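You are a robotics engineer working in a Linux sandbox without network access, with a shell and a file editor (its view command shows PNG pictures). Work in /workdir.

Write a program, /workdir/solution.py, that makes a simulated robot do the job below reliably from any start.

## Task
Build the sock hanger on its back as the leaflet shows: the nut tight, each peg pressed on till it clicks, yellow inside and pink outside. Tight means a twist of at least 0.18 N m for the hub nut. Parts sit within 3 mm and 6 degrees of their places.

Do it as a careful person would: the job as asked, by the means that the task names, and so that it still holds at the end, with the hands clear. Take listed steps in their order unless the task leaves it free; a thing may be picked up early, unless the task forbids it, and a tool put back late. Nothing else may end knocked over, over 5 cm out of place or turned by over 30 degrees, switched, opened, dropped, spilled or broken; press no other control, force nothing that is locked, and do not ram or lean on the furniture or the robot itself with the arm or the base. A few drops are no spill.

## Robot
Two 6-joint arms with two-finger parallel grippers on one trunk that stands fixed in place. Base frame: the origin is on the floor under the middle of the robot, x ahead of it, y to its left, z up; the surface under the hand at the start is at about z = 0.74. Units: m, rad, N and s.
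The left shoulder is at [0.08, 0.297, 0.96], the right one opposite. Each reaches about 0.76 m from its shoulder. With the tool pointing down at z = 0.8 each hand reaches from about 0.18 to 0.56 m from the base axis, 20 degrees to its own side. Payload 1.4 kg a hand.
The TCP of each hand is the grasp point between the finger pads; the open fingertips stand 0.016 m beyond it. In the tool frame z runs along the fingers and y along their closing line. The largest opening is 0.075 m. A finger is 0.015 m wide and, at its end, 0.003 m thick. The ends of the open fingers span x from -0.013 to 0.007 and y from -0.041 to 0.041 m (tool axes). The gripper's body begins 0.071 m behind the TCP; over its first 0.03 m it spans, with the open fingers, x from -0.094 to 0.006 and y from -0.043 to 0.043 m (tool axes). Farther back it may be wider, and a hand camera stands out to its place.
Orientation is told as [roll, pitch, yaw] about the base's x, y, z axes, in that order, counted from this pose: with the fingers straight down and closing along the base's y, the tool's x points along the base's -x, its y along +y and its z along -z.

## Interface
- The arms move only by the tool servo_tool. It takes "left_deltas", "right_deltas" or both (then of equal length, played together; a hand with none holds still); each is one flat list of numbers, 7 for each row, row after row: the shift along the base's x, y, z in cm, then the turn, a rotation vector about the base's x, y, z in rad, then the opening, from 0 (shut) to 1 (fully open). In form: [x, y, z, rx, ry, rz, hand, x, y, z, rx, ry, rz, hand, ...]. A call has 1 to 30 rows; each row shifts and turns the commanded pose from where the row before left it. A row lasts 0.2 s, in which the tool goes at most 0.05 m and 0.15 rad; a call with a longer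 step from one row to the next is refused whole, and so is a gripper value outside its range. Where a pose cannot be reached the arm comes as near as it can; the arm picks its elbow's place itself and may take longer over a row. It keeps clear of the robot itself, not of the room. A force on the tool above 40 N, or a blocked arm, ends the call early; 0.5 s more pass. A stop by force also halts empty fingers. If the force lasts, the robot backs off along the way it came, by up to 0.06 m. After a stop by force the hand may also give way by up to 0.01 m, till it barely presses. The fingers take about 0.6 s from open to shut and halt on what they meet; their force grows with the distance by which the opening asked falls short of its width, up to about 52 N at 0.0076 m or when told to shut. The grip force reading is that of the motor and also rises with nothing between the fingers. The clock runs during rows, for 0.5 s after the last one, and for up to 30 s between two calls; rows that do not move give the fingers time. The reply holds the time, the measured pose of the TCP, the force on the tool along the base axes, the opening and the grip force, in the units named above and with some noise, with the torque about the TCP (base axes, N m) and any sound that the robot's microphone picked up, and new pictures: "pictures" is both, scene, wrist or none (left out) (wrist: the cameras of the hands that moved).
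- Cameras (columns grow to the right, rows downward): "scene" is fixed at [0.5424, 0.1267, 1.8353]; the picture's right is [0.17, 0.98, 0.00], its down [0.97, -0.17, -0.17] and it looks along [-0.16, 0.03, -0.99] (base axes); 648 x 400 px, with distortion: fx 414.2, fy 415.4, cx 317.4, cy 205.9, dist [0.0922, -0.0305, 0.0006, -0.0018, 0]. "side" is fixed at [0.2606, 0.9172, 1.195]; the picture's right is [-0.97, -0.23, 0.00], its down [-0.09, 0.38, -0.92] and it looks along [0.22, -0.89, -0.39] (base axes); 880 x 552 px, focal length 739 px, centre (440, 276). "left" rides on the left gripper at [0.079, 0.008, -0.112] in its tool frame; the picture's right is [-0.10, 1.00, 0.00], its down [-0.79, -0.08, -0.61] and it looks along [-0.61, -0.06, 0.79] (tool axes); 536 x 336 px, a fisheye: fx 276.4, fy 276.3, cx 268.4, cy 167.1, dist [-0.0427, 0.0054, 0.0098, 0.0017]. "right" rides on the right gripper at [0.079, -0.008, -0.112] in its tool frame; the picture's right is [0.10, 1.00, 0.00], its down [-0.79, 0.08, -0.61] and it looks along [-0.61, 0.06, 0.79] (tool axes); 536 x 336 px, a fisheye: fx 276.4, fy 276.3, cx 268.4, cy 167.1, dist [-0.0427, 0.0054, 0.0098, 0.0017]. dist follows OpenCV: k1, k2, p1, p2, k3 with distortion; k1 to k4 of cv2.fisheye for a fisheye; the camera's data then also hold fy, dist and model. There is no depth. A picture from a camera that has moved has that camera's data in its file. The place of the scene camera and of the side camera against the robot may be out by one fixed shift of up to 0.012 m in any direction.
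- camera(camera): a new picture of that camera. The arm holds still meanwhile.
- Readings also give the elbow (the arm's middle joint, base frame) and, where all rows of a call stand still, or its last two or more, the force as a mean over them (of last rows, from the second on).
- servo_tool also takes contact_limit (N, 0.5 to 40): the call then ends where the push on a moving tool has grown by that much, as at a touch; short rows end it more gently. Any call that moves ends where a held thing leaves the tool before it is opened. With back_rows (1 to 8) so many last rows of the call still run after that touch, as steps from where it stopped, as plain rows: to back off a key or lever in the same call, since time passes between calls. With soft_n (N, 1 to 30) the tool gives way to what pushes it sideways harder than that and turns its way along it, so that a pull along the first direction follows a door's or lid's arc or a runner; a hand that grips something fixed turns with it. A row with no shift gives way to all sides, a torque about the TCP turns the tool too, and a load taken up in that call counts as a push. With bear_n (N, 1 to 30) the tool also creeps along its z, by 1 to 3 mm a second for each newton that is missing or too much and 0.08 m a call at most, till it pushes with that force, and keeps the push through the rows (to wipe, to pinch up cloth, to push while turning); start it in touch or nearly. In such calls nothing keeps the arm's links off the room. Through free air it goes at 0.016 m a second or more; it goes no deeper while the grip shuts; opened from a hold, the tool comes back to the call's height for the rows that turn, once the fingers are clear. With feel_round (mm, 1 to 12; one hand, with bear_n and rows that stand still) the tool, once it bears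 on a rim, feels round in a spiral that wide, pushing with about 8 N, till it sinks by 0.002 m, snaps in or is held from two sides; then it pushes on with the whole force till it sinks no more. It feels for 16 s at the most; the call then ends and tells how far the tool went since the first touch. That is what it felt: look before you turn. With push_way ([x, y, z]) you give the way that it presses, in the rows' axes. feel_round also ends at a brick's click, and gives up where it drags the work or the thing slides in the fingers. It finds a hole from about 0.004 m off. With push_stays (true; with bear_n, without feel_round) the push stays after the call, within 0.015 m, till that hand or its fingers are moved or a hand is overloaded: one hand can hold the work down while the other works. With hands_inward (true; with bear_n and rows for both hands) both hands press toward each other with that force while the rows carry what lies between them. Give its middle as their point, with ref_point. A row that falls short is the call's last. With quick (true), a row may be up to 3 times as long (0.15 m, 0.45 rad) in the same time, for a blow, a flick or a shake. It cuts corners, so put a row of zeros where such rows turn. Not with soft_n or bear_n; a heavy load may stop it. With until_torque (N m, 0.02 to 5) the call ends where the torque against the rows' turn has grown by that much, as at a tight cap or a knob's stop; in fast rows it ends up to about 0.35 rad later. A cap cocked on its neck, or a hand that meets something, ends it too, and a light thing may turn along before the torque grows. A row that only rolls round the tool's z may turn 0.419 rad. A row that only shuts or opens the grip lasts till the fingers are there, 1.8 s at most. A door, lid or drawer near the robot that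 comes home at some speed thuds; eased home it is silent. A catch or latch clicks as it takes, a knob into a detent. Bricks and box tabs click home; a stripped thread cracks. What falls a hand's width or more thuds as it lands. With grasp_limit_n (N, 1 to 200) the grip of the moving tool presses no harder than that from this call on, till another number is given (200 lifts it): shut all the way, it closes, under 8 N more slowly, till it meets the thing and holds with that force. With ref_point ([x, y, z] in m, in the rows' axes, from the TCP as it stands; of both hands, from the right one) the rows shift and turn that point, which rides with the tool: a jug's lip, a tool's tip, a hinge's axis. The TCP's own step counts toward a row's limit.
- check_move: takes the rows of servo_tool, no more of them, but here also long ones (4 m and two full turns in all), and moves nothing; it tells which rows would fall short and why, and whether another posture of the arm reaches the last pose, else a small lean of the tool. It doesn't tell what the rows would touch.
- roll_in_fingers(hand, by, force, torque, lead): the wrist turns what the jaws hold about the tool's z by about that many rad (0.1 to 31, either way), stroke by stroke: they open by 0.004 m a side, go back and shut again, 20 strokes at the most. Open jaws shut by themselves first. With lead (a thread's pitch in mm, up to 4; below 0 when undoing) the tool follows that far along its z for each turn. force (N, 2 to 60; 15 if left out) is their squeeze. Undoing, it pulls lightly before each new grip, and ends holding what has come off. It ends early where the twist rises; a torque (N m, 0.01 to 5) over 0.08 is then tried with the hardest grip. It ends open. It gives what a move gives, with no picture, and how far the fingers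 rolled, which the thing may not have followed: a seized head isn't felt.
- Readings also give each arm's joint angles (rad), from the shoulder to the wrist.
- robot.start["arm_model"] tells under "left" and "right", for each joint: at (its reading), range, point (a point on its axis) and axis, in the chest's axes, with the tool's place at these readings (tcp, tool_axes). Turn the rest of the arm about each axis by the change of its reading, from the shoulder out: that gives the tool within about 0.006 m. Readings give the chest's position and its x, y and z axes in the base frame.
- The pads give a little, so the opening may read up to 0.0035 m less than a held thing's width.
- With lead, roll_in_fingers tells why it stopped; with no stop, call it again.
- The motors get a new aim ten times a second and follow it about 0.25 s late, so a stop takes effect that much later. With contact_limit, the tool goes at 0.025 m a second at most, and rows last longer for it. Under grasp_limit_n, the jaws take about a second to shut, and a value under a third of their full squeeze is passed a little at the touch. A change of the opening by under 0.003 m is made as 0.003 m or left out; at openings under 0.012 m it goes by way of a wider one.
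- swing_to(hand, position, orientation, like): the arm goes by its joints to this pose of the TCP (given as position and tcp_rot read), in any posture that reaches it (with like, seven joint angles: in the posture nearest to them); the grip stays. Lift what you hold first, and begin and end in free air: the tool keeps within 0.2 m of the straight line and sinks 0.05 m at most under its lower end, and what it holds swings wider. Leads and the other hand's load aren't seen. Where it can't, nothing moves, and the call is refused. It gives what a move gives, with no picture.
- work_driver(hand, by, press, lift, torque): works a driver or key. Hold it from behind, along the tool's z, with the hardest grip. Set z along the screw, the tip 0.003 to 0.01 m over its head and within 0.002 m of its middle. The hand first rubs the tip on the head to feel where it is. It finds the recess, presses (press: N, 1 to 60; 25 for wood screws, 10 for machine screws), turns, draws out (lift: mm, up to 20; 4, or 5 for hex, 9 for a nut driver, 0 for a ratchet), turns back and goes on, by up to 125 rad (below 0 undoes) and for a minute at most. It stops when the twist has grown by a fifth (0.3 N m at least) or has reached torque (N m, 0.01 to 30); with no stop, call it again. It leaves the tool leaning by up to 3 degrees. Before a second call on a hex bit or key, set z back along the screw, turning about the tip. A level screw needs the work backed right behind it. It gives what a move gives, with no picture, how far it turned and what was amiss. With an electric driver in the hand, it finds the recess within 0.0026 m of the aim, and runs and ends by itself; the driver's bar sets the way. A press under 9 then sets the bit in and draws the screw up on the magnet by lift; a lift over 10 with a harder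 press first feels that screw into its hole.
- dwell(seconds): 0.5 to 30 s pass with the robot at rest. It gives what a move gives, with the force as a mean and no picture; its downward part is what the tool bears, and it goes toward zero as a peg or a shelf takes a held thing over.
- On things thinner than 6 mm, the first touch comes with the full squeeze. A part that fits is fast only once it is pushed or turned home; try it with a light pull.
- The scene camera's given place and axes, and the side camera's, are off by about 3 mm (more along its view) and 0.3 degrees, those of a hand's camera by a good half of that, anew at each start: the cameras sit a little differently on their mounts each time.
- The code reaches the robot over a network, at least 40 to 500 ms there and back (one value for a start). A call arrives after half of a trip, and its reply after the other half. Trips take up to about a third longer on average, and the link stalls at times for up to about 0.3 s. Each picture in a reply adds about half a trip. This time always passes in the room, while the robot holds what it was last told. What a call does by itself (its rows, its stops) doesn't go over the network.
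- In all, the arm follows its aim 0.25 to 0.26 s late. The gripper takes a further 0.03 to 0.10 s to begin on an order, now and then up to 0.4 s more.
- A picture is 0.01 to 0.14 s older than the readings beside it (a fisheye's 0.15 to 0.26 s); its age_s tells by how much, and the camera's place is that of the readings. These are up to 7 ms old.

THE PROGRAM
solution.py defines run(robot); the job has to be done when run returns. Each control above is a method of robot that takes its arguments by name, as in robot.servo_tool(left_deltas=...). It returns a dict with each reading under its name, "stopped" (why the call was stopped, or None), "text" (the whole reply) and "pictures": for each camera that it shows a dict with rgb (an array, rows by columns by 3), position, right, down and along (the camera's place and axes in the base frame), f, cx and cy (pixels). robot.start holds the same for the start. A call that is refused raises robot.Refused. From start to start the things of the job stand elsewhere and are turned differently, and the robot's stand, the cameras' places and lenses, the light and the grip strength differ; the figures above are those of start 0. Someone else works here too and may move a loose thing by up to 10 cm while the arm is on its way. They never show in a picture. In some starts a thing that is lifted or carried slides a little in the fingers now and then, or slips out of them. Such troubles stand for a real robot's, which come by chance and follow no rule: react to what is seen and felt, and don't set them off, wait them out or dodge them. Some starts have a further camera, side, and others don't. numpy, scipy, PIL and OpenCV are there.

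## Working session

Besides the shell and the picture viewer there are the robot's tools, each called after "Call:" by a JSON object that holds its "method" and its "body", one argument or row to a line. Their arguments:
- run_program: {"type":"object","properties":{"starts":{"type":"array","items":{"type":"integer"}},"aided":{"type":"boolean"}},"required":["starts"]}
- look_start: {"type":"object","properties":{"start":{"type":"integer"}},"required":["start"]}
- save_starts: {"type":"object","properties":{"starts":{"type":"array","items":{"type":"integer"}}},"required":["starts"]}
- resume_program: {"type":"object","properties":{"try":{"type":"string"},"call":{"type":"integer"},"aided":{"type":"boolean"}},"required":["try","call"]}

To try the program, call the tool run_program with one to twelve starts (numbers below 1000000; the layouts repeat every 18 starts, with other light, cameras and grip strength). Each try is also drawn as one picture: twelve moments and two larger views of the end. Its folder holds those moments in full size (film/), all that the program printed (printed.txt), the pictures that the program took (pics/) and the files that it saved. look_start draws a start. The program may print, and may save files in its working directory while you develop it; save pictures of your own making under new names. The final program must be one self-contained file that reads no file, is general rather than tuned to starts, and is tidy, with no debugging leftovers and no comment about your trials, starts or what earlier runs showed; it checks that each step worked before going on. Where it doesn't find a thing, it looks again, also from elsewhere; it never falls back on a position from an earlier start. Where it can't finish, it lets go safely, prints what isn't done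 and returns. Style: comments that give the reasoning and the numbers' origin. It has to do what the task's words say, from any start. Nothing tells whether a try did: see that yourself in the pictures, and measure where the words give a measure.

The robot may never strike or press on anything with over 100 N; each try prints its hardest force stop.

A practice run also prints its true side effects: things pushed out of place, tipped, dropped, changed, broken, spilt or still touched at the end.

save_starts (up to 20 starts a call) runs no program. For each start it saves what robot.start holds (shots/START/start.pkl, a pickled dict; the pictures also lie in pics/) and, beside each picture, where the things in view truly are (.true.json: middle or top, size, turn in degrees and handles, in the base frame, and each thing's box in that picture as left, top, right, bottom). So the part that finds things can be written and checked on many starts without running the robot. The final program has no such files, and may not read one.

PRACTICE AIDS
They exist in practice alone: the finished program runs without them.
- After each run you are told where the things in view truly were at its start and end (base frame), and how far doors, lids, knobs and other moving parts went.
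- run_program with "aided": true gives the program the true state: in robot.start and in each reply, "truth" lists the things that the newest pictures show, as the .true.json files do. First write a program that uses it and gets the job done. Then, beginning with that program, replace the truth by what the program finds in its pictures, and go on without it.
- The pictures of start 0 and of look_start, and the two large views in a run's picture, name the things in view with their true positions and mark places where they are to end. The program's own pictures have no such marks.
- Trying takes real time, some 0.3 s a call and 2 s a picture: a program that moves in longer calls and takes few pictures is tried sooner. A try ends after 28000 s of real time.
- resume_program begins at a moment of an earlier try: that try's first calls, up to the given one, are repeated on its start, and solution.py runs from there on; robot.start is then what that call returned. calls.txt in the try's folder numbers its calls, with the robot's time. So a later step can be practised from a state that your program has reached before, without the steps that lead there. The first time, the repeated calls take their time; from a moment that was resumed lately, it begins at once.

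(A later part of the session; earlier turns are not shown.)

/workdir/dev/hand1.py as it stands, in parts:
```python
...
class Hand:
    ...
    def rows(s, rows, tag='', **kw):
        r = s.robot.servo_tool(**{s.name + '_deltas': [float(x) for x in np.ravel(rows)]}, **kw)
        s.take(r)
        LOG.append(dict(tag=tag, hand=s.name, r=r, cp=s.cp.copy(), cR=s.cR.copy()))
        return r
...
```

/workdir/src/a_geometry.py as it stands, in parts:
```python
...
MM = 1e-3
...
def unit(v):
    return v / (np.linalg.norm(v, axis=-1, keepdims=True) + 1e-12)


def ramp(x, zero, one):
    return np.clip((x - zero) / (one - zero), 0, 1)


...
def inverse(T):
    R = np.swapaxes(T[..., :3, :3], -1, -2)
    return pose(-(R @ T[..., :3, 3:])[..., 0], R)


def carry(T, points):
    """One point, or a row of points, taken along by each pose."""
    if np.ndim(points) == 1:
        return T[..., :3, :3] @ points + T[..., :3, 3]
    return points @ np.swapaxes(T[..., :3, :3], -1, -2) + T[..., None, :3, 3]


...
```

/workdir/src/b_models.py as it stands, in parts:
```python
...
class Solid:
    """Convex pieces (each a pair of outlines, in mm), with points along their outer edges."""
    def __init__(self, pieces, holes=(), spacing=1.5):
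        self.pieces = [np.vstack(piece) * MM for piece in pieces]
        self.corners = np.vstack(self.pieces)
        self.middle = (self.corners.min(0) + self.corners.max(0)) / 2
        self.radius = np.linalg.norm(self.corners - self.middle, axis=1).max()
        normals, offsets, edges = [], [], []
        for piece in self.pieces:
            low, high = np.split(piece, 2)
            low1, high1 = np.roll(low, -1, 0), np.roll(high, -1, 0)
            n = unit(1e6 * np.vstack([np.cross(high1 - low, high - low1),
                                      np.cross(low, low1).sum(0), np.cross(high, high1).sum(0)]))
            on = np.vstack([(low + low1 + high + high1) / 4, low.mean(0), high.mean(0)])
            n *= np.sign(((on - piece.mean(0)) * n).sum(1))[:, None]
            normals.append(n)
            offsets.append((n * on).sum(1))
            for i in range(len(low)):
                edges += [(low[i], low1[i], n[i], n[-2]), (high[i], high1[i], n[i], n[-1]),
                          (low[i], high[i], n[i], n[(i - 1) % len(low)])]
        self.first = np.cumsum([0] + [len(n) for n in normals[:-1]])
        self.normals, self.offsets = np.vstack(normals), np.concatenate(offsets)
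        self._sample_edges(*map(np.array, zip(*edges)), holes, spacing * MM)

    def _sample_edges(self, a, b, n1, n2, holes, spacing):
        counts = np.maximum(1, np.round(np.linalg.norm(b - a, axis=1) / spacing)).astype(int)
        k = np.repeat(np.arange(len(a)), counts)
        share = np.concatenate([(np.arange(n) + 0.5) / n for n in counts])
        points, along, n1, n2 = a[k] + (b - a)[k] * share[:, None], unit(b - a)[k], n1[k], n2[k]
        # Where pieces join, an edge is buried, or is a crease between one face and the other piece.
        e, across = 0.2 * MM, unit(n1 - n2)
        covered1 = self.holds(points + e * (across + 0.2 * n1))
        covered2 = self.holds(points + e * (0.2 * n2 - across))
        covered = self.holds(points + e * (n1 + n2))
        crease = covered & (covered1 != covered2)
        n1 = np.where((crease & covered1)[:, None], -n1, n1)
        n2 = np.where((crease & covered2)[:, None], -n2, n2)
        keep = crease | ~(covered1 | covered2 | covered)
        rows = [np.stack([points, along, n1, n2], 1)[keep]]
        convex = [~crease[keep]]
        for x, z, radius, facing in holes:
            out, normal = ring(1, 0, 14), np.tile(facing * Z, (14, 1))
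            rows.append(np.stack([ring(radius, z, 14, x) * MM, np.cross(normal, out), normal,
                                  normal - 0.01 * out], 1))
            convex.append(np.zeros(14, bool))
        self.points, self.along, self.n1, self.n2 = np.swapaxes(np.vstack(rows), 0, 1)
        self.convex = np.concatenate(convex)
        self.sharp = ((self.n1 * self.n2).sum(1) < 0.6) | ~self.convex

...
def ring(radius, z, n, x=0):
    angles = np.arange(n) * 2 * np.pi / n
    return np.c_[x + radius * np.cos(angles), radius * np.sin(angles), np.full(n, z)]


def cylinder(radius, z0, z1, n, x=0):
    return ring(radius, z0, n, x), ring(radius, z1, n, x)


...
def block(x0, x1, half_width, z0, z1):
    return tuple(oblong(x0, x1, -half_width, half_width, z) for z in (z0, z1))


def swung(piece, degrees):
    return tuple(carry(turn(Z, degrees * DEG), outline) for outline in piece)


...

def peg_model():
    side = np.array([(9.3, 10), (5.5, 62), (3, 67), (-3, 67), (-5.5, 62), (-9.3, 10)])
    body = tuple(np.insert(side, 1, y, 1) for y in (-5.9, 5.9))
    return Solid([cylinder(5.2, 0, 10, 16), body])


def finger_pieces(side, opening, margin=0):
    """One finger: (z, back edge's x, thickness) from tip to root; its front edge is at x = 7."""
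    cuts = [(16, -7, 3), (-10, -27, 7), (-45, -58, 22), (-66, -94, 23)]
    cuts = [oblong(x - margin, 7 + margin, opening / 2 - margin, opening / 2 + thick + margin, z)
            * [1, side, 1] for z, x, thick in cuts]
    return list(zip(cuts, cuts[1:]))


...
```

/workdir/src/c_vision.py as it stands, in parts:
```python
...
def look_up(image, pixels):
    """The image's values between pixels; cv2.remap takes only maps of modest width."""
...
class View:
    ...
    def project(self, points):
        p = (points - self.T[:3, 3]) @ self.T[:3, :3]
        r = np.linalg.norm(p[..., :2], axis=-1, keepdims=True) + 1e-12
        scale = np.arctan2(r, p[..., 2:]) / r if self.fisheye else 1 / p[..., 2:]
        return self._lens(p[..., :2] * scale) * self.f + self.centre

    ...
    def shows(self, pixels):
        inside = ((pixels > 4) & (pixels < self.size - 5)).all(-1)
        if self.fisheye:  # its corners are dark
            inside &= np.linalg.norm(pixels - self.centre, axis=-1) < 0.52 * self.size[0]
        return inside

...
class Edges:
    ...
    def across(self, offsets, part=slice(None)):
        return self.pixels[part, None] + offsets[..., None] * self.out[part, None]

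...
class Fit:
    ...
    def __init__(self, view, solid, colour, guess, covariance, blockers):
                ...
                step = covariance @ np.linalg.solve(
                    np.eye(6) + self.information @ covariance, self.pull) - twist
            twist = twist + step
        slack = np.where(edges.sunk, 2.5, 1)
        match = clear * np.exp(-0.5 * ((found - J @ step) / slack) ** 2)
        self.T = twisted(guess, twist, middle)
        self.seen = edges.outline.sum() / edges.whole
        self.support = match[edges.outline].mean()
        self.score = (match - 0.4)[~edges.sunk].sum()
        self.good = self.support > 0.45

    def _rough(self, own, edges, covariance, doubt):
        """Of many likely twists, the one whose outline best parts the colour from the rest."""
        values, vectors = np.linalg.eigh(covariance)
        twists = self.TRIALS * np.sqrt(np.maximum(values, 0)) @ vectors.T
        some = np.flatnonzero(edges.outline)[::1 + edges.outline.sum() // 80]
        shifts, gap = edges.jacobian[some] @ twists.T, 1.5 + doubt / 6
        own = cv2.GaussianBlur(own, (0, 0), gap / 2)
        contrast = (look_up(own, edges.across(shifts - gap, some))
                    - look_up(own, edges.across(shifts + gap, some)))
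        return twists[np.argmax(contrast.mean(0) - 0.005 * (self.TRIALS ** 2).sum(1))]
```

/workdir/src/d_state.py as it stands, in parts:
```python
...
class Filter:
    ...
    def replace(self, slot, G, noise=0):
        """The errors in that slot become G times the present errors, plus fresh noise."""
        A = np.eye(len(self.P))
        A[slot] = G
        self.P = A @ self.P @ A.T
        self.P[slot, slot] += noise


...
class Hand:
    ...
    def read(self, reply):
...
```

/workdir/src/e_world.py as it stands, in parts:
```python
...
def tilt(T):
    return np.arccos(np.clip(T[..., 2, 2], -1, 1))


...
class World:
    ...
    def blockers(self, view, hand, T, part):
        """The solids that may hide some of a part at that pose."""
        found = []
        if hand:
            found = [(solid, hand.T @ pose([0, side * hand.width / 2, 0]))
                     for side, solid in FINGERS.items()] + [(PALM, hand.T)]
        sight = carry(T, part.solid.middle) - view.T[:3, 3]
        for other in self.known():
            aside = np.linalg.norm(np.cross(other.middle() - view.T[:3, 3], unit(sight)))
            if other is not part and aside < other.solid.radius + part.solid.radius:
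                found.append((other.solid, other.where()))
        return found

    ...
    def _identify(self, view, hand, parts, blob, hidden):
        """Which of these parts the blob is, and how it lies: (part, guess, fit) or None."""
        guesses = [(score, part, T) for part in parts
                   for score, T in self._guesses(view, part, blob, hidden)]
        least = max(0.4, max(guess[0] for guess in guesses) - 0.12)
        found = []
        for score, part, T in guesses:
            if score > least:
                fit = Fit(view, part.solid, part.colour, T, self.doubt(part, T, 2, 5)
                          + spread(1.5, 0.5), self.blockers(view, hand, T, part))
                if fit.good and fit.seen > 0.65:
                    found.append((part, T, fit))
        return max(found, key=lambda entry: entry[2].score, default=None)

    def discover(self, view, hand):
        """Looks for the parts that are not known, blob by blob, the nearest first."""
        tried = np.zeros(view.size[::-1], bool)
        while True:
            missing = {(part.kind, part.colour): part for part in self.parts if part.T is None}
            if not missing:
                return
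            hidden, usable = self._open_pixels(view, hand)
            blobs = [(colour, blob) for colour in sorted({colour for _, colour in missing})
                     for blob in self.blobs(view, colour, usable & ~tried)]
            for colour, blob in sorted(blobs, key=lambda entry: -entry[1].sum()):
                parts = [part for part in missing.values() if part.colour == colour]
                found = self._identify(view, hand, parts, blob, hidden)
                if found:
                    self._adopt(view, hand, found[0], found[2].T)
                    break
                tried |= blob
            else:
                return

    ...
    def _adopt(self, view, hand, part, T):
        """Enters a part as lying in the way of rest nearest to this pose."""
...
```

View /workdir/v/m1.png

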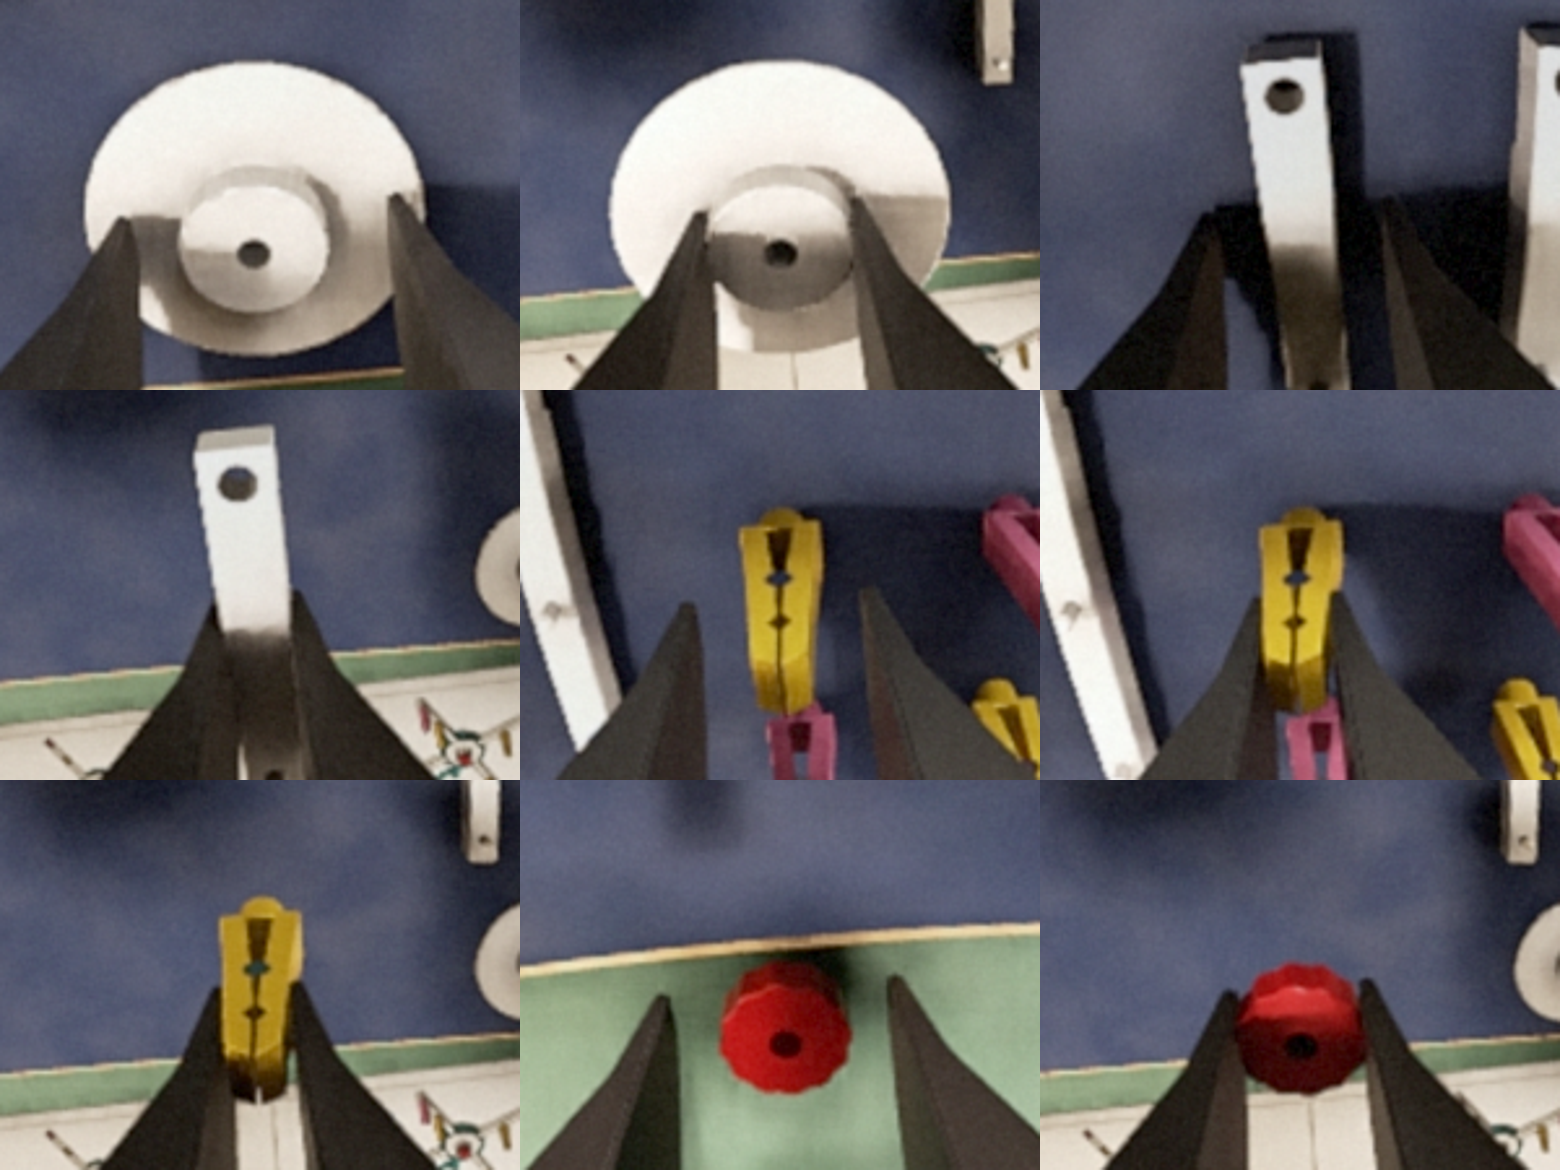

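```bash
cd /workdir/src && python - <<'E'
s=open('b_models.py').read()
old=s[s.index("def peg_model():"):s.index("def finger_pieces")]
s=s.replace(old,'''def peg_model():
    jaw = np.array([(2.9, 12.1), (9.3, 12.1), (6.1, 62.1), (2.8, 67), (0.35, 67), (0.35, 36.1)])
    jaw = tuple(np.insert(jaw, 1, y, 1) for y in (-5.9, 5.9))
    return Solid([cylinder(5.2, 0, 10.1, 16), block(-9.3, 9.3, 5.9, 10.1, 12.1),
                  jaw, swung(jaw, 180)])


''')
s=s.replace("""        self.pieces = [np.vstack(piece) * MM for piece in pieces]
""","""        self.pieces = [np.vstack(piece) * MM for piece in pieces]
        self.holes = [(np.array([x, 0, z]) * MM, radius * MM, facing * Z)
                      for x, z, radius, facing in holes]
""")
s=s.replace("self._sample_edges(*map(np.array, zip(*edges)), holes, spacing * MM)","self._sample_edges(*map(np.array, zip(*edges)), spacing * MM)")
s=s.replace("def _sample_edges(self, a, b, n1, n2, holes, spacing):","def _sample_edges(self, a, b, n1, n2, spacing):")
s=s.replace("""        for x, z, radius, facing in holes:
            out, normal = ring(1, 0, 14), np.tile(facing * Z, (14, 1))
            rows.append(np.stack([ring(radius, z, 14, x) * MM, np.cross(normal, out), normal,
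""","""        for centre, radius, facing in self.holes:
            out, normal = ring(1, 0, 14), np.tile(facing, (14, 1))
            rows.append(np.stack([centre + radius * out, np.cross(normal, out), normal,
""")
open('b_models.py','w').write(s)

s=open('c_vision.py').read()
s=s.replace("""        self.score = (match - 0.4)[~edges.sunk].sum()
        self.good = self.support > 0.45
""","""        self.good = self.support > 0.45
        self.edges = edges
        self.score = (match - 0.25)[~edges.sunk].sum() * (1 - 0.7 * ~edges.outline).mean() ** 0
        self.score += 60 * self._hole_contrast(view, solid)

    def _hole_contrast(self, view, solid):
        \"\"\"How much darker the hole is than the face round it; a hole that isn't there counts against.\"\"\"
        for centre, radius, facing in solid.holes:
            if facing @ unit(carry(inverse(self.T), view.T[:3, 3]) - centre) > 0.4:
                rings = centre + np.array([0.45, 1.55])[:, None, None] * ring(radius, 0, 12)
                pixels = view.project(carry(self.T, rings))
                if view.shows(pixels).all():
                    hole, face = np.median(look_up(view.rgb, pixels).max(2), axis=1)
                    return ramp(hole / (face + 1), 0.95, 0.6) - 0.5
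        return 0
""")
s=s.replace(" * (1 - 0.7 * ~edges.outline).mean() ** 0","")
open('c_vision.py','w').write(s)

s=open('e_world.py').read()
s=s.replace("""                if fit.good and fit.seen > 0.65:
                    found.append((part, T, fit))
        return max(found, key=lambda entry: entry[2].score, default=None)
""","""                if fit.good and fit.seen > 0.65:
                    # A part has mat or table round it; the basket's rim and the leaflet don't.
                    around = fit.edges.across(np.array([6.]), fit.edges.outline)
                    if (look_up(free, around) > 0.4).mean() > 0.72:
                        found.append((fit.score + 12 * (tilt(T) < 0.5), part, fit.T))
        return max(found, key=lambda entry: entry[0], default=None)
""")
s=s.replace("""        found = []
        for score, part, T in guesses:""","""        found, free = [], np.maximum(view.colours['ground'], hidden)
        for score, part, T in guesses:""")
s=s.replace("self._adopt(view, hand, found[0], found[2].T)","self._adopt(view, hand, *found[1:])")
open('e_world.py','w').write(s)
E
cd /workdir/dev; cat > par.sh <<'E'
#!/bin/bash
# par.sh script args... : runs the args in two halves
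s=$1; shift; export OMP_NUM_THREADS=1 OPENBLAS_NUM_THREADS=1
n=$(( ($# + 1) / 2 ))
python $s "${@:1:n}" > /tmp/p1.txt 2>&1 &
python $s "${@:n+1}" > /tmp/p2.txt 2>&1
wait; cat /tmp/p1.txt /tmp/p2.txt
E
chmod +x par.sh; ./par.sh t_survey.py 0 1 2 4 5 6 8 9 10 11 15 16
```

```text
007_start0 | 11s | 16 | shift | [-2.73 -3.8   0.31] | yellow peg d=[-0.12  2.1  -0.96] yaw -27 tilt 1/0 | yellow peg d=[ 0.42 -1.78  0.21] yaw 9 tilt 1/0 | yellow peg d=[ 5.69 -3.42  0.19] yaw 82 tilt 1/0 | pink peg d=[-1.38  0.43  0.27] yaw -18 tilt 2/0 | pink peg d=[-0.09  1.46 -0.15] yaw 7 tilt 1/0 | pink peg d=[ 0.09 -3.02  0.04] yaw -5 tilt 0/0
007_start1 | 14s | 16 | shift | [-2.26 -7.57  0.36] | teal hub d=[-0.56  0.13 -1.13] yaw -90 tilt 0/0 | white arm d=[ 0.92  4.84 -5.45] yaw 179 tilt 91/0 | yellow peg d=[-0.03  0.75  0.41] yaw -4 tilt 1/0 | yellow peg d=[2.   1.59 0.8 ] yaw -24 tilt 2/0 | yellow peg d=[-0.22 -1.26  0.14] yaw -55 tilt 0/0 | yellow peg d=[ 6.88 -3.15  0.2 ] yaw 82 tilt 2/0 | pink peg d=[-3.15 -1.09  0.26] yaw -20 tilt 1/0 | pink peg d=[0.31 0.72 0.31] yaw 6 tilt 1/0 | pink peg d=[-0.76 -1.43  0.04] yaw 8 tilt 2/0 | pink peg d=[ 0.6  -2.23  0.21] yaw -5 tilt 1/0
007_start2 | 11s | 16 | shift | [-3.08 -2.79  0.38] | white arm d=[-9.98 -0.05 -0.64] yaw 1 tilt 1/0 | teal hook d=[ 5.29 -2.17 -2.93] yaw 1 tilt 179/8 | yellow peg d=[-0.47  1.24  0.59] yaw -5 tilt 1/0 | yellow peg d=[-0.08  1.94  0.09] yaw 6 tilt 1/0 | yellow peg d=[ 2.27 -1.58  0.05] yaw 8 tilt 0/0 | yellow peg d=[ 2.76 -2.67  0.33] yaw -7 tilt 1/0 | pink peg d=[-0.29  1.46  0.69] yaw -6 tilt 1/0 | pink peg d=[-0.81  1.65  0.16] yaw 4 tilt 0/0 | pink peg d=[ 1.71 -2.2   0.48] yaw 18 tilt 2/0 | pink peg d=[ 2.66 -2.88 -0.05] yaw -7 tilt 0/0
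007_start4 | 15s | 16 | shift | [-1.72  0.68  0.42] | teal hub d=[-0.72  0.21 -0.12] yaw 103 tilt 1/0 | white disc d=[-0.66 -1.2  -7.14] yaw 0 tilt 176/6 | red nut d=[2.6  0.59 0.24] yaw 0 tilt 108/36 | yellow peg d=[4.34 3.07 0.04] yaw -17 tilt 2/0 | yellow peg d=[ 4.83 -0.94 -0.04] yaw -35 tilt 1/0 | yellow peg d=[-0.73  1.87  0.29] yaw -63 tilt 1/0 | yellow peg d=[ 3.46 -1.71  0.23] yaw 77 tilt 3/0 | pink peg d=[-2.2  -0.17  0.12] yaw -11 tilt 3/0 | pink peg d=[ 3.62 -1.89  0.07] yaw -69 tilt 1/0 | pink peg d=[-0.92  0.36  0.3 ] yaw 10 tilt 2/0 | pink peg d=[-0.73  1.15 -0.26] yaw -6 tilt 0/0
007_start5 | 16s | 16 | shift | [0.55 5.39 0.35] | white arm d=[  0.86 -23.01   3.26] yaw -179 tilt 9/0 | white arm d=[-1.64  1.24 -0.52] yaw -180 tilt 0/0 | white arm d=[-24.62  -4.4   -0.4 ] yaw 0 tilt 0/0 | yellow peg d=[-1.88  1.41 -0.1 ] yaw -7 tilt 0/0 | yellow peg d=[1.34 1.84 0.15] yaw -66 tilt 2/0 | yellow peg d=[ 2.14 -0.95  0.34] yaw 9 tilt 0/0 | yellow peg d=[ 2.52 -1.68  0.04] yaw -6 tilt 1/0 | pink peg d=[-1.54  1.52  0.68] yaw -8 tilt 0/0 | pink peg d=[-3.86 -0.13 -0.04] yaw -44 tilt 2/0 | pink peg d=[ 1.96 -0.94  0.56] yaw 6 tilt 1/0 | pink peg d=[ 2.06 -2.09  0.07] yaw -7 tilt 1/0
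007_start6 | 11s | 16 | shift | [3.72 5.5  0.4 ] | white arm d=[-0.93  0.28 -0.66] yaw -180 tilt 1/0 | red nut d=[-2.71  1.55  5.38] yaw 0 tilt 90/0 | yellow peg d=[-0.53  1.13  0.62] yaw -6 tilt 1/0 | yellow peg d=[-0.22  0.88  0.47] yaw 3 tilt 1/0 | yellow peg d=[ 0.29 -1.68  0.27] yaw 9 tilt 1/0 | yellow peg d=[ 4.83 -4.63  0.21] yaw 73 tilt 2/0 | pink peg d=[0.16 1.22 0.7 ] yaw -5 tilt 1/0 | pink peg d=[ 0.15 -1.96  0.59] yaw 7 tilt 1/0 | pink peg d=[ 0.51 -2.67 -0.07] yaw -8 tilt 1/0
007_start8 | 14s | 15 | shift | [-0.22 -5.35  0.4 ] | MISSING hanger arm [0.339, -0.117, 0.759] | MISSING hub nut [0.443, 0.367, 0.75] | white arm d=[-1.27 -0.6  -0.03] yaw -179 tilt 1/0 | yellow peg d=[-0.06  0.03  0.33] yaw -4 tilt 1/0 | yellow peg d=[ 0.42  0.77 -0.02] yaw 7 tilt 1/0 | pink peg d=[-2.15 -0.87 -0.28] yaw 25 tilt 2/0 | pink peg d=[-0.06  0.38  0.46] yaw 5 tilt 0/0 | pink peg d=[-2.96 -1.02 -0.14] yaw 64 tilt 2/0
007_start9 | 14s | 16 | shift | [10.14 -2.78  0.38] | MISSING hanger arm [0.307, -0.246, 0.759] | MISSING yellow hanger peg [0.38, -0.345, 0.78] | yellow peg d=[-0.08  1.28  0.14] yaw -6 tilt 1/0 | yellow peg d=[0.02 2.44 0.67] yaw 5 tilt 1/0 | yellow peg d=[ 0.11 -0.81  0.27] yaw 6 tilt 1/0 | pink peg d=[0.4  1.51 0.32] yaw -4 tilt 1/0 | pink peg d=[-0.01  2.3  -0.13] yaw 5 tilt 0/0 | pink peg d=[-1.75 -1.29 -0.3 ] yaw 17 tilt 2/0 | pink peg d=[ 0.11 -1.18  0.2 ] yaw -4 tilt 0/0
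007_start10 | 12s | 16 | shift | [-7.53  0.69  0.41] | teal hook d=[ 3.42 -1.34 -1.3 ] yaw 1 tilt 1/0 | red nut d=[-0.93  1.56 -0.1 ] yaw 0 tilt 91/43 | yellow peg d=[-0.96  0.76  0.7 ] yaw -5 tilt 1/0 | yellow peg d=[0.04 1.01 0.52] yaw -22 tilt 1/0 | yellow peg d=[ 1.73 -1.49  0.  ] yaw 7 tilt 0/0 | yellow peg d=[ 2.35 -2.32  0.07] yaw -5 tilt 2/0 | pink peg d=[-0.45  0.76  0.39] yaw -7 tilt 0/0 | pink peg d=[-1.17  0.88  0.13] yaw 5 tilt 1/0 | pink peg d=[ 2.46 -2.41 -0.  ] yaw -8 tilt 1/0
007_start11 | 11s | 16 | shift | [ 3.55 -3.3   0.25] | MISSING hanger arm [0.282, -0.195, 0.759] | MISSING yellow hanger peg [0.43, -0.295, 0.78] | white arm d=[ 1.95  1.02 -3.62] yaw -179 tilt 80/0 | yellow peg d=[0.33 0.77 0.57] yaw -5 tilt 0/0 | yellow peg d=[1.15 2.05 0.47] yaw -20 tilt 1/0 | yellow peg d=[-0.71 -2.98 -0.13] yaw 2 tilt 1/0 | pink peg d=[1.39 0.91 0.57] yaw -6 tilt 1/0 | pink peg d=[-1.28  0.66 -0.14] yaw 7 tilt 2/0 | pink peg d=[-0.14 -3.28  0.46] yaw 6 tilt 0/0 | pink peg d=[-0.97 -3.53  0.21] yaw -5 tilt 0/0
007_start15 | 7s | 16 | shift | [7.45 4.93 0.35] | MISSING hanger arm [0.27, 0.006, 0.758] | MISSING hanger arm [0.301, -0.159, 0.759] | white arm d=[ 0.81  4.54 -5.56] yaw 0 tilt 91/0 | yellow peg d=[0.99 0.47 0.54] yaw -8 tilt 1/0 | yellow peg d=[1.61 0.66 0.32] yaw 5 tilt 1/0 | yellow peg d=[-2.7  -0.95 -0.09] yaw 0 tilt 2/0 | yellow peg d=[-2.86 -2.6  -0.13] yaw 1 tilt 1/0 | pink peg d=[1.17 0.29 0.4 ] yaw -6 tilt 0/0 | pink peg d=[1.06 1.21 0.29] yaw 4 tilt 0/0 | pink peg d=[-2.78 -2.36  0.58] yaw 15 tilt 2/0 | pink peg d=[-2.77 -2.11  0.01] yaw -7 tilt 1/0
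007_start16 | 8s | 16 | shift | [10.46  1.83  0.24] | MISSING hanger arm [0.308, -0.177, 0.759] | white disc d=[-1.28  1.16  0.  ] yaw 0 tilt 180/0 | yellow peg d=[ 0.27  0.34 -0.07] yaw -7 tilt 1/0 | yellow peg d=[-0.42  2.02  1.06] yaw 4 tilt 0/0 | yellow peg d=[ 1.15 -2.02  0.15] yaw 10 tilt 1/0 | yellow peg d=[ 2.29 -3.27  0.58] yaw -1 tilt 1/0 | pink peg d=[-1.38  0.5   0.16] yaw 27 tilt 2/0 | pink peg d=[-0.73  1.21  0.2 ] yaw 3 tilt 0/0 | pink peg d=[ 1.67 -3.52 -0.23] yaw -5 tilt 1/0
```

```bash
cd /workdir && wc -l src/*.py dev/*.py && cat src/a_geometry.py src/b_models.py
```

```text
  162 src/a_geometry.py
  174 src/b_models.py
  215 src/c_vision.py
  199 src/d_state.py
  242 src/e_world.py
   34 dev/base0.py
    4 dev/build.py
   78 dev/calib0.py
   69 dev/calib1.py
   12 dev/calib2.py
   11 dev/calib3.py
   41 dev/cam.py
   28 dev/errfit.py
   30 dev/errfit2.py
   31 dev/exp_survey.py
   37 dev/hand1.py
   33 dev/kin.py
   30 dev/lib.py
   16 dev/mont.py
   23 dev/ortho.py
   53 dev/parts.py
   16 dev/rec.py
  108 dev/shp.py
    9 dev/t.py
   31 dev/t_survey.py
   14 dev/z.py
 1700 total
"""Builds the sock hanger: hub, four arms, hook, clamp disc, nut, four yellow and four pink pegs.

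The arms read their own pose some degrees wrong, so nothing is done blind. Solid models of the
parts are fitted to the edges in the hand cameras' pictures, and one Kalman filter holds the
parts' poses together with each arm's errors. A planner with the arms' kinematics and a height
map of the table picks hand, grip and path. Each step is looked at before the next one begins.

Lengths are in m and angles in rad; only the parts' models are written in mm.
"""
import cv2
import numpy as np
from scipy.linalg import block_diag
from scipy.optimize import linear_sum_assignment
from scipy.spatial.transform import Rotation

MM = 1e-3
DEG = np.pi / 180
X, Y, Z = np.eye(3)
DOWN = np.diag([-1., 1., -1.])  # the tool's axes where it reads roll = pitch = yaw = 0


# ---------------------------------------------------------------------------------- geometry
# A pose is a 4 x 4 matrix; most helpers also take stacks of them. A twist is a small motion
# (shift, rotation vector) of a body, told at a given point.

def unit(v):
    return v / (np.linalg.norm(v, axis=-1, keepdims=True) + 1e-12)


def ramp(x, zero, one):
    return np.clip((x - zero) / (one - zero), 0, 1)


def wrap(angle):
    return (angle + np.pi) % (2 * np.pi) - np.pi


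def rot(vector):
    vector = np.asarray(vector, float)
    matrices = Rotation.from_rotvec(vector.reshape(-1, 3)).as_matrix()
    return matrices.reshape(*vector.shape[:-1], 3, 3)


def rotvec(R):
    return Rotation.from_matrix(R.reshape(-1, 3, 3)).as_rotvec().reshape(R.shape[:-1])


def pose(p=(0, 0, 0), R=np.eye(3)):
    p = np.asarray(p, float)
    T = np.zeros(np.broadcast_shapes(p.shape[:-1], R.shape[:-2]) + (4, 4))
    T[..., :3, :3], T[..., :3, 3], T[..., 3, 3] = R, p, 1
    return T


def turn(axis, angle):
    return pose(R=rot(np.multiply.outer(angle, axis)))


def inverse(T):
    R = np.swapaxes(T[..., :3, :3], -1, -2)
    return pose(-(R @ T[..., :3, 3:])[..., 0], R)


def carry(T, points):
    """One point, or a row of points, taken along by each pose."""
    if np.ndim(points) == 1:
        return T[..., :3, :3] @ points + T[..., :3, 3]
    return points @ np.swapaxes(T[..., :3, :3], -1, -2) + T[..., None, :3, 3]


def raised(T, height):
    return pose(np.multiply.outer(height, Z)) @ T


def heading(T):
    return np.arctan2(T[..., 1, 0], T[..., 0, 0])


def twisted(T, twist, at):
    R = rot(twist[3:])
    return pose(at + twist[:3] - R @ at, R) @ T


def twist_between(A, B, at):
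    """The twist, told at a point of A, that takes A to B."""
    move = B @ inverse(A)
    return np.r_[carry(move, at) - at, rotvec(move[:3, :3])]


def lever(told_at, wanted_at):
    """The matrix that tells a twist at another point."""
    L = np.eye(6)
    L[:3, 3:] = np.cross(wanted_at - told_at, np.eye(3))
    return L


def twist_axes(R):
    """The matrix that takes a twist from the axes R to those that R is told in."""
    return np.kron(np.eye(2), R)


def spread(shift, angle):
    """Covariance of a twist, from standard deviations in mm and degrees (one or three of each)."""
    return np.diag(np.r_[np.ones(3) * shift * MM, np.ones(3) * angle * DEG] ** 2)


class Linkage:
    """One arm's joints: a slewing base, three parallel pitch joints, a side swing and a roll."""
    USED = [0, 1, 3, 4, 5, 6]  # the third of the seven readings is a joint that this arm lacks
    LEAST_BEND = 0.3           # a straighter elbow can hardly move the tool in or out

    def __init__(self, model, chest):
        self.at, self.range, axes, points = (
            np.array(model[key])[self.USED] for key in ('at', 'range', 'axis', 'point'))
        self.axes, self.points = unit(axes), points + chest
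        self.base = self.points[0]
        self.tool = pose(np.add(model['tcp'], chest), rot(rotvec(np.array(model['tool_axes']).T)))
        # The pitch joints work in an upright plane, in which a point is: outward + 1j * up.
        self.out = np.cross(self.axes[1], Z)
        wrist = self.points[5] + self.axes[5] * ((self.points[4] - self.points[5]) @ self.axes[5])
        self.wrist = carry(inverse(self.tool), wrist)
        chain = np.vstack([self.points[1:4], wrist]) - self.base
        chain = chain @ self.out + 1j * chain[:, 2]
        self.shoulder, self.links = chain[0], np.diff(chain)
        # The two arms are mirror images, so some joints count the other way round.
        self.sense = np.sign([self.axes[0] @ Z, 1, 1, 1, self.axes[4] @ self.out,
                              self.axes[5] @ self.tool[:3, 2]])

    def forward(self, q, with_axes=False):
        T, axes, points = np.eye(4), [], []
        for i, (axis, point) in enumerate(zip(self.axes, self.points)):
            axes.append(T[..., :3, :3] @ axis)
            points.append(carry(T, point))
            T = T @ pose(point) @ turn(axis, q[..., i] - self.at[i]) @ pose(-point)
        return (T @ self.tool, axes, points) if with_axes else T @ self.tool

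    def solve(self, T, offsets):
        """Joint readings for the poses, or the nearest within range, and the room left in rad."""
        wrist = carry(T, self.wrist) - self.base
        out = unit(wrist * [1, 1, 0])
        up, up0 = -T[..., :3, 2], -self.tool[:3, 2]
        pitch = np.angle(((up * out).sum(-1) + 1j * up[..., 2]) / (up0 @ self.out + 1j * up0[2]))
        swing = np.arcsin(up0 @ self.axes[1]) - np.arcsin((up * np.cross(Z, out)).sum(-1))
        span = (wrist * out).sum(-1) + 1j * wrist[..., 2] - self.shoulder
        span = span - self.links[2] * np.exp(1j * pitch)
        a, b = np.abs(self.links[:2])
        cosine = (np.abs(span) ** 2 - a * a - b * b) / (2 * a * b)
        straightest = np.cos(self.LEAST_BEND + offsets[2])
        bend = np.arccos(np.clip(cosine, -1, straightest))
        upper = np.angle(span * (a + b * np.exp(1j * bend)) / self.links[0])
        fore = upper - bend - np.angle(self.links[1] / self.links[0])
        # The roll shows in where the side swing's axis points in the tool's frame.
        axis = (self.axes[4] @ self.out + 1j * self.axes[4][2]) * np.exp(1j * pitch)
        axis = np.einsum('...i,...ij', axis.real[..., None] * out + axis.imag[..., None] * Z,
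                         T[..., :3, :2]) @ [1, 1j]
        roll = np.angle((self.axes[4] @ self.tool[:3, :2] @ [1, 1j]) / axis)
        slew = np.angle((out @ [1, 1j, 0]) / (self.out @ [1, 1j, 0]))
        change = np.stack([slew, -upper, upper - fore, fore - pitch, swing, roll], -1)
        q = wrap(self.at + self.sense * change - offsets)
        room = np.minimum(q - self.range[:, 0], self.range[:, 1] - q).min(-1)
        room = np.minimum(room, 2 * (straightest - cosine))
        return np.clip(q, self.range[:, 0] + 0.01, self.range[:, 1] - 0.01), room


# ------------------------------------------------------------------------------------ models

class Solid:
    """Convex pieces (each a pair of outlines, in mm), with points along their outer edges."""

    def __init__(self, pieces, holes=(), spacing=1.5):
        self.pieces = [np.vstack(piece) * MM for piece in pieces]
        self.holes = [(np.array([x, 0, z]) * MM, radius * MM, facing * Z)
                      for x, z, radius, facing in holes]
        self.corners = np.vstack(self.pieces)
        self.middle = (self.corners.min(0) + self.corners.max(0)) / 2
        self.radius = np.linalg.norm(self.corners - self.middle, axis=1).max()
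        normals, offsets, edges = [], [], []
        for piece in self.pieces:
            low, high = np.split(piece, 2)
            low1, high1 = np.roll(low, -1, 0), np.roll(high, -1, 0)
            n = unit(1e6 * np.vstack([np.cross(high1 - low, high - low1),
                                      np.cross(low, low1).sum(0), np.cross(high, high1).sum(0)]))
            on = np.vstack([(low + low1 + high + high1) / 4, low.mean(0), high.mean(0)])
            n *= np.sign(((on - piece.mean(0)) * n).sum(1))[:, None]
            normals.append(n)
            offsets.append((n * on).sum(1))
            for i in range(len(low)):
                edges += [(low[i], low1[i], n[i], n[-2]), (high[i], high1[i], n[i], n[-1]),
                          (low[i], high[i], n[i], n[(i - 1) % len(low)])]
        self.first = np.cumsum([0] + [len(n) for n in normals[:-1]])
        self.normals, self.offsets = np.vstack(normals), np.concatenate(offsets)
        self._sample_edges(*map(np.array, zip(*edges)), spacing * MM)

    def _sample_edges(self, a, b, n1, n2, spacing):
        counts = np.maximum(1, np.round(np.linalg.norm(b - a, axis=1) / spacing)).astype(int)
        k = np.repeat(np.arange(len(a)), counts)
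        share = np.concatenate([(np.arange(n) + 0.5) / n for n in counts])
        points, along, n1, n2 = a[k] + (b - a)[k] * share[:, None], unit(b - a)[k], n1[k], n2[k]
        # Where pieces join, an edge is buried, or is a crease between one face and the other piece.
        e, across = 0.2 * MM, unit(n1 - n2)
        covered1 = self.holds(points + e * (across + 0.2 * n1))
        covered2 = self.holds(points + e * (0.2 * n2 - across))
        covered = self.holds(points + e * (n1 + n2))
        crease = covered & (covered1 != covered2)
        n1 = np.where((crease & covered1)[:, None], -n1, n1)
        n2 = np.where((crease & covered2)[:, None], -n2, n2)
        keep = crease | ~(covered1 | covered2 | covered)
        rows = [np.stack([points, along, n1, n2], 1)[keep]]
        convex = [~crease[keep]]
        for centre, radius, facing in self.holes:
            out, normal = ring(1, 0, 14), np.tile(facing, (14, 1))
            rows.append(np.stack([centre + radius * out, np.cross(normal, out), normal,
                                  normal - 0.01 * out], 1))
            convex.append(np.zeros(14, bool))
        self.points, self.along, self.n1, self.n2 = np.swapaxes(np.vstack(rows), 0, 1)
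        self.convex = np.concatenate(convex)
        self.sharp = ((self.n1 * self.n2).sum(1) < 0.6) | ~self.convex

    def holds(self, points):
        beyond = points @ self.normals.T - self.offsets
        return (np.maximum.reduceat(beyond, self.first, 1) < 0).any(1)

    def blocks(self, starts, end):
        """Whether the lines from each start to the end pass through the solid."""
        a = (starts @ self.normals.T - self.offsets).astype(np.float32)
        b = (end @ self.normals.T - self.offsets).astype(np.float32)
        cut = a / (a - b + 1e-12)
        enters = np.maximum.reduceat(np.where(a > 0, np.where(b > 0, 2, cut), 0), self.first, 1)
        leaves = np.minimum.reduceat(np.where(b > 0, cut, 1), self.first, 1)
        return (enters < leaves).any(1)

    def skin(self, spacing):
        """Points all over the surface, about that many mm apart."""
        points = []
        for piece in self.pieces:
            low, high = np.split(piece, 2)
            rings = [np.tile(low.mean(0), (len(low), 1)), low, high,
                     np.tile(high.mean(0), (len(low), 1))]
            for a, b in zip(rings, rings[1:]):
                for outline in np.linspace(a, b, int(np.abs(b - a).max() / spacing / MM * 2) + 2):
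                    sides = np.roll(outline, -1, 0) - outline
                    shares = np.linspace(0, 1, int(np.abs(sides).max() / spacing / MM * 2) + 2)
                    points.append((outline + shares[:, None, None] * sides).reshape(-1, 3))
        points = np.vstack(points)
        points = points[np.argsort(-np.linalg.norm(points - self.middle, axis=1))]
        return points[np.unique(np.round(points / spacing / MM), axis=0, return_index=True)[1]]


def ring(radius, z, n, x=0):
    angles = np.arange(n) * 2 * np.pi / n
    return np.c_[x + radius * np.cos(angles), radius * np.sin(angles), np.full(n, z)]


def cylinder(radius, z0, z1, n, x=0):
    return ring(radius, z0, n, x), ring(radius, z1, n, x)


def oblong(x0, x1, y0, y1, z):
    return np.array([(x0, y0, z), (x1, y0, z), (x1, y1, z), (x0, y1, z)], float)


def block(x0, x1, half_width, z0, z1):
    return tuple(oblong(x0, x1, -half_width, half_width, z) for z in (z0, z1))


def swung(piece, degrees):
    return tuple(carry(turn(Z, degrees * DEG), outline) for outline in piece)


# The parts' sizes were measured in close pictures from the hand cameras. Each model stands on
# z = 0, the way up that the part is built in, with the hole or stud that locates it at x = 0.
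PIN_CIRCLE = 27.0            # radius of the hub's five pins
ARM_SLOTS = (45, 135, 225, 315)  # degrees from the hook's slot
STUDS = dict(yellow=68.2, pink=124.3)  # along an arm, from its hole
BAR_TOP = 16.1
HEAD_TOP = 16.6


def hub_model():
    pieces = [cylinder(43.5, 0, 3.8, 48), cylinder(8, 3.8, 15.3, 24), cylinder(3, 15.3, 38.5, 12)]
    pieces += [swung(cylinder(3, 3.8, 15.2, 12, PIN_CIRCLE), a) for a in (0, *ARM_SLOTS)]
    slots = (0, *ARM_SLOTS, 360)
    for a, b in zip(slots, slots[1:]):  # the rim is straight blocks between the slots
        joints = np.linspace(a + 10.4, b - 10.4, 3 + (b - a) // 90)
        half = (joints[1] - joints[0]) / 2
        pieces += [swung(block(37.6, 42.5, 41 * np.tan(half * DEG), 3.8, 15.6), angle)
                   for angle in joints[:-1] + half]
    return Solid(pieces)


def bar_model(length, extras):
    """An arm or the hook: a bar whose head, with the hole, is cut back to lie over the hub."""
    pieces = [block(-6.8, 19, 6.35, 5.4, HEAD_TOP), block(19, length, 6.35, 0, BAR_TOP)]
    return Solid(pieces + extras, [(0, HEAD_TOP, 3.3, 1), (0, 5.4, 3.3, -1)])


def hook_model():
    tube = ring(5.5, 0, 12)
    cuts = [np.c_[66.2 + (24.9 + tube[:, 0]) * np.cos(a), (24.9 + tube[:, 0]) * np.sin(a),
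                  5.6 + tube[:, 1]] for a in np.linspace(-181, 79, 12) * DEG]
    return bar_model(43.6, list(zip(cuts, cuts[1:])))


def peg_model():
    jaw = np.array([(2.9, 12.1), (9.3, 12.1), (6.1, 62.1), (2.8, 67), (0.35, 67), (0.35, 36.1)])
    jaw = tuple(np.insert(jaw, 1, y, 1) for y in (-5.9, 5.9))
    return Solid([cylinder(5.2, 0, 10.1, 16), block(-9.3, 9.3, 5.9, 10.1, 12.1),
                  jaw, swung(jaw, 180)])


def finger_pieces(side, opening, margin=0):
    """One finger: (z, back edge's x, thickness) from tip to root; its front edge is at x = 7."""
    cuts = [(16, -7, 3), (-10, -27, 7), (-45, -58, 22), (-66, -94, 23)]
    cuts = [oblong(x - margin, 7 + margin, opening / 2 - margin, opening / 2 + thick + margin, z)
            * [1, side, 1] for z, x, thick in cuts]
    return list(zip(cuts, cuts[1:]))


SOLIDS = dict(
    hub=hub_model(),
    arm=bar_model(135.2, [cylinder(2.4, BAR_TOP, 24, 12, x) for x in STUDS.values()]),
    hook=hook_model(),
    disc=Solid([cylinder(36, 0, 3, 48), cylinder(14.7, 3, 13, 32)],
               [(0, 13, 3.2, 1), (0, 0, 3.2, -1)]),
    nut=Solid([cylinder(8, 0, 2, 24), cylinder(12.8, 2, 14, 32)],
              [(0, 14, 3.2, 1), (0, 0, 3.2, -1)]),
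    peg=peg_model(),
    mat=Solid([block(-137, 137, 407, -0.1, 0)], spacing=6))

MAT_TOP = 0.747    # what the parts stand on; the filter ties both arms' heights to it
TABLE_TOP = 0.740
MAT_HALF = np.array([0.140, 0.410])  # the mat's board; its cloth is 3 mm smaller all round
CLOTH = 2 * MM     # the cloth's pile hides this much of whatever stands on it

CELL = 2 * MM  # of the maps of the table
GRID = np.dstack(np.meshgrid(np.arange(0, 0.95, CELL), np.arange(-0.75, 0.75, CELL), indexing='ij'))
```

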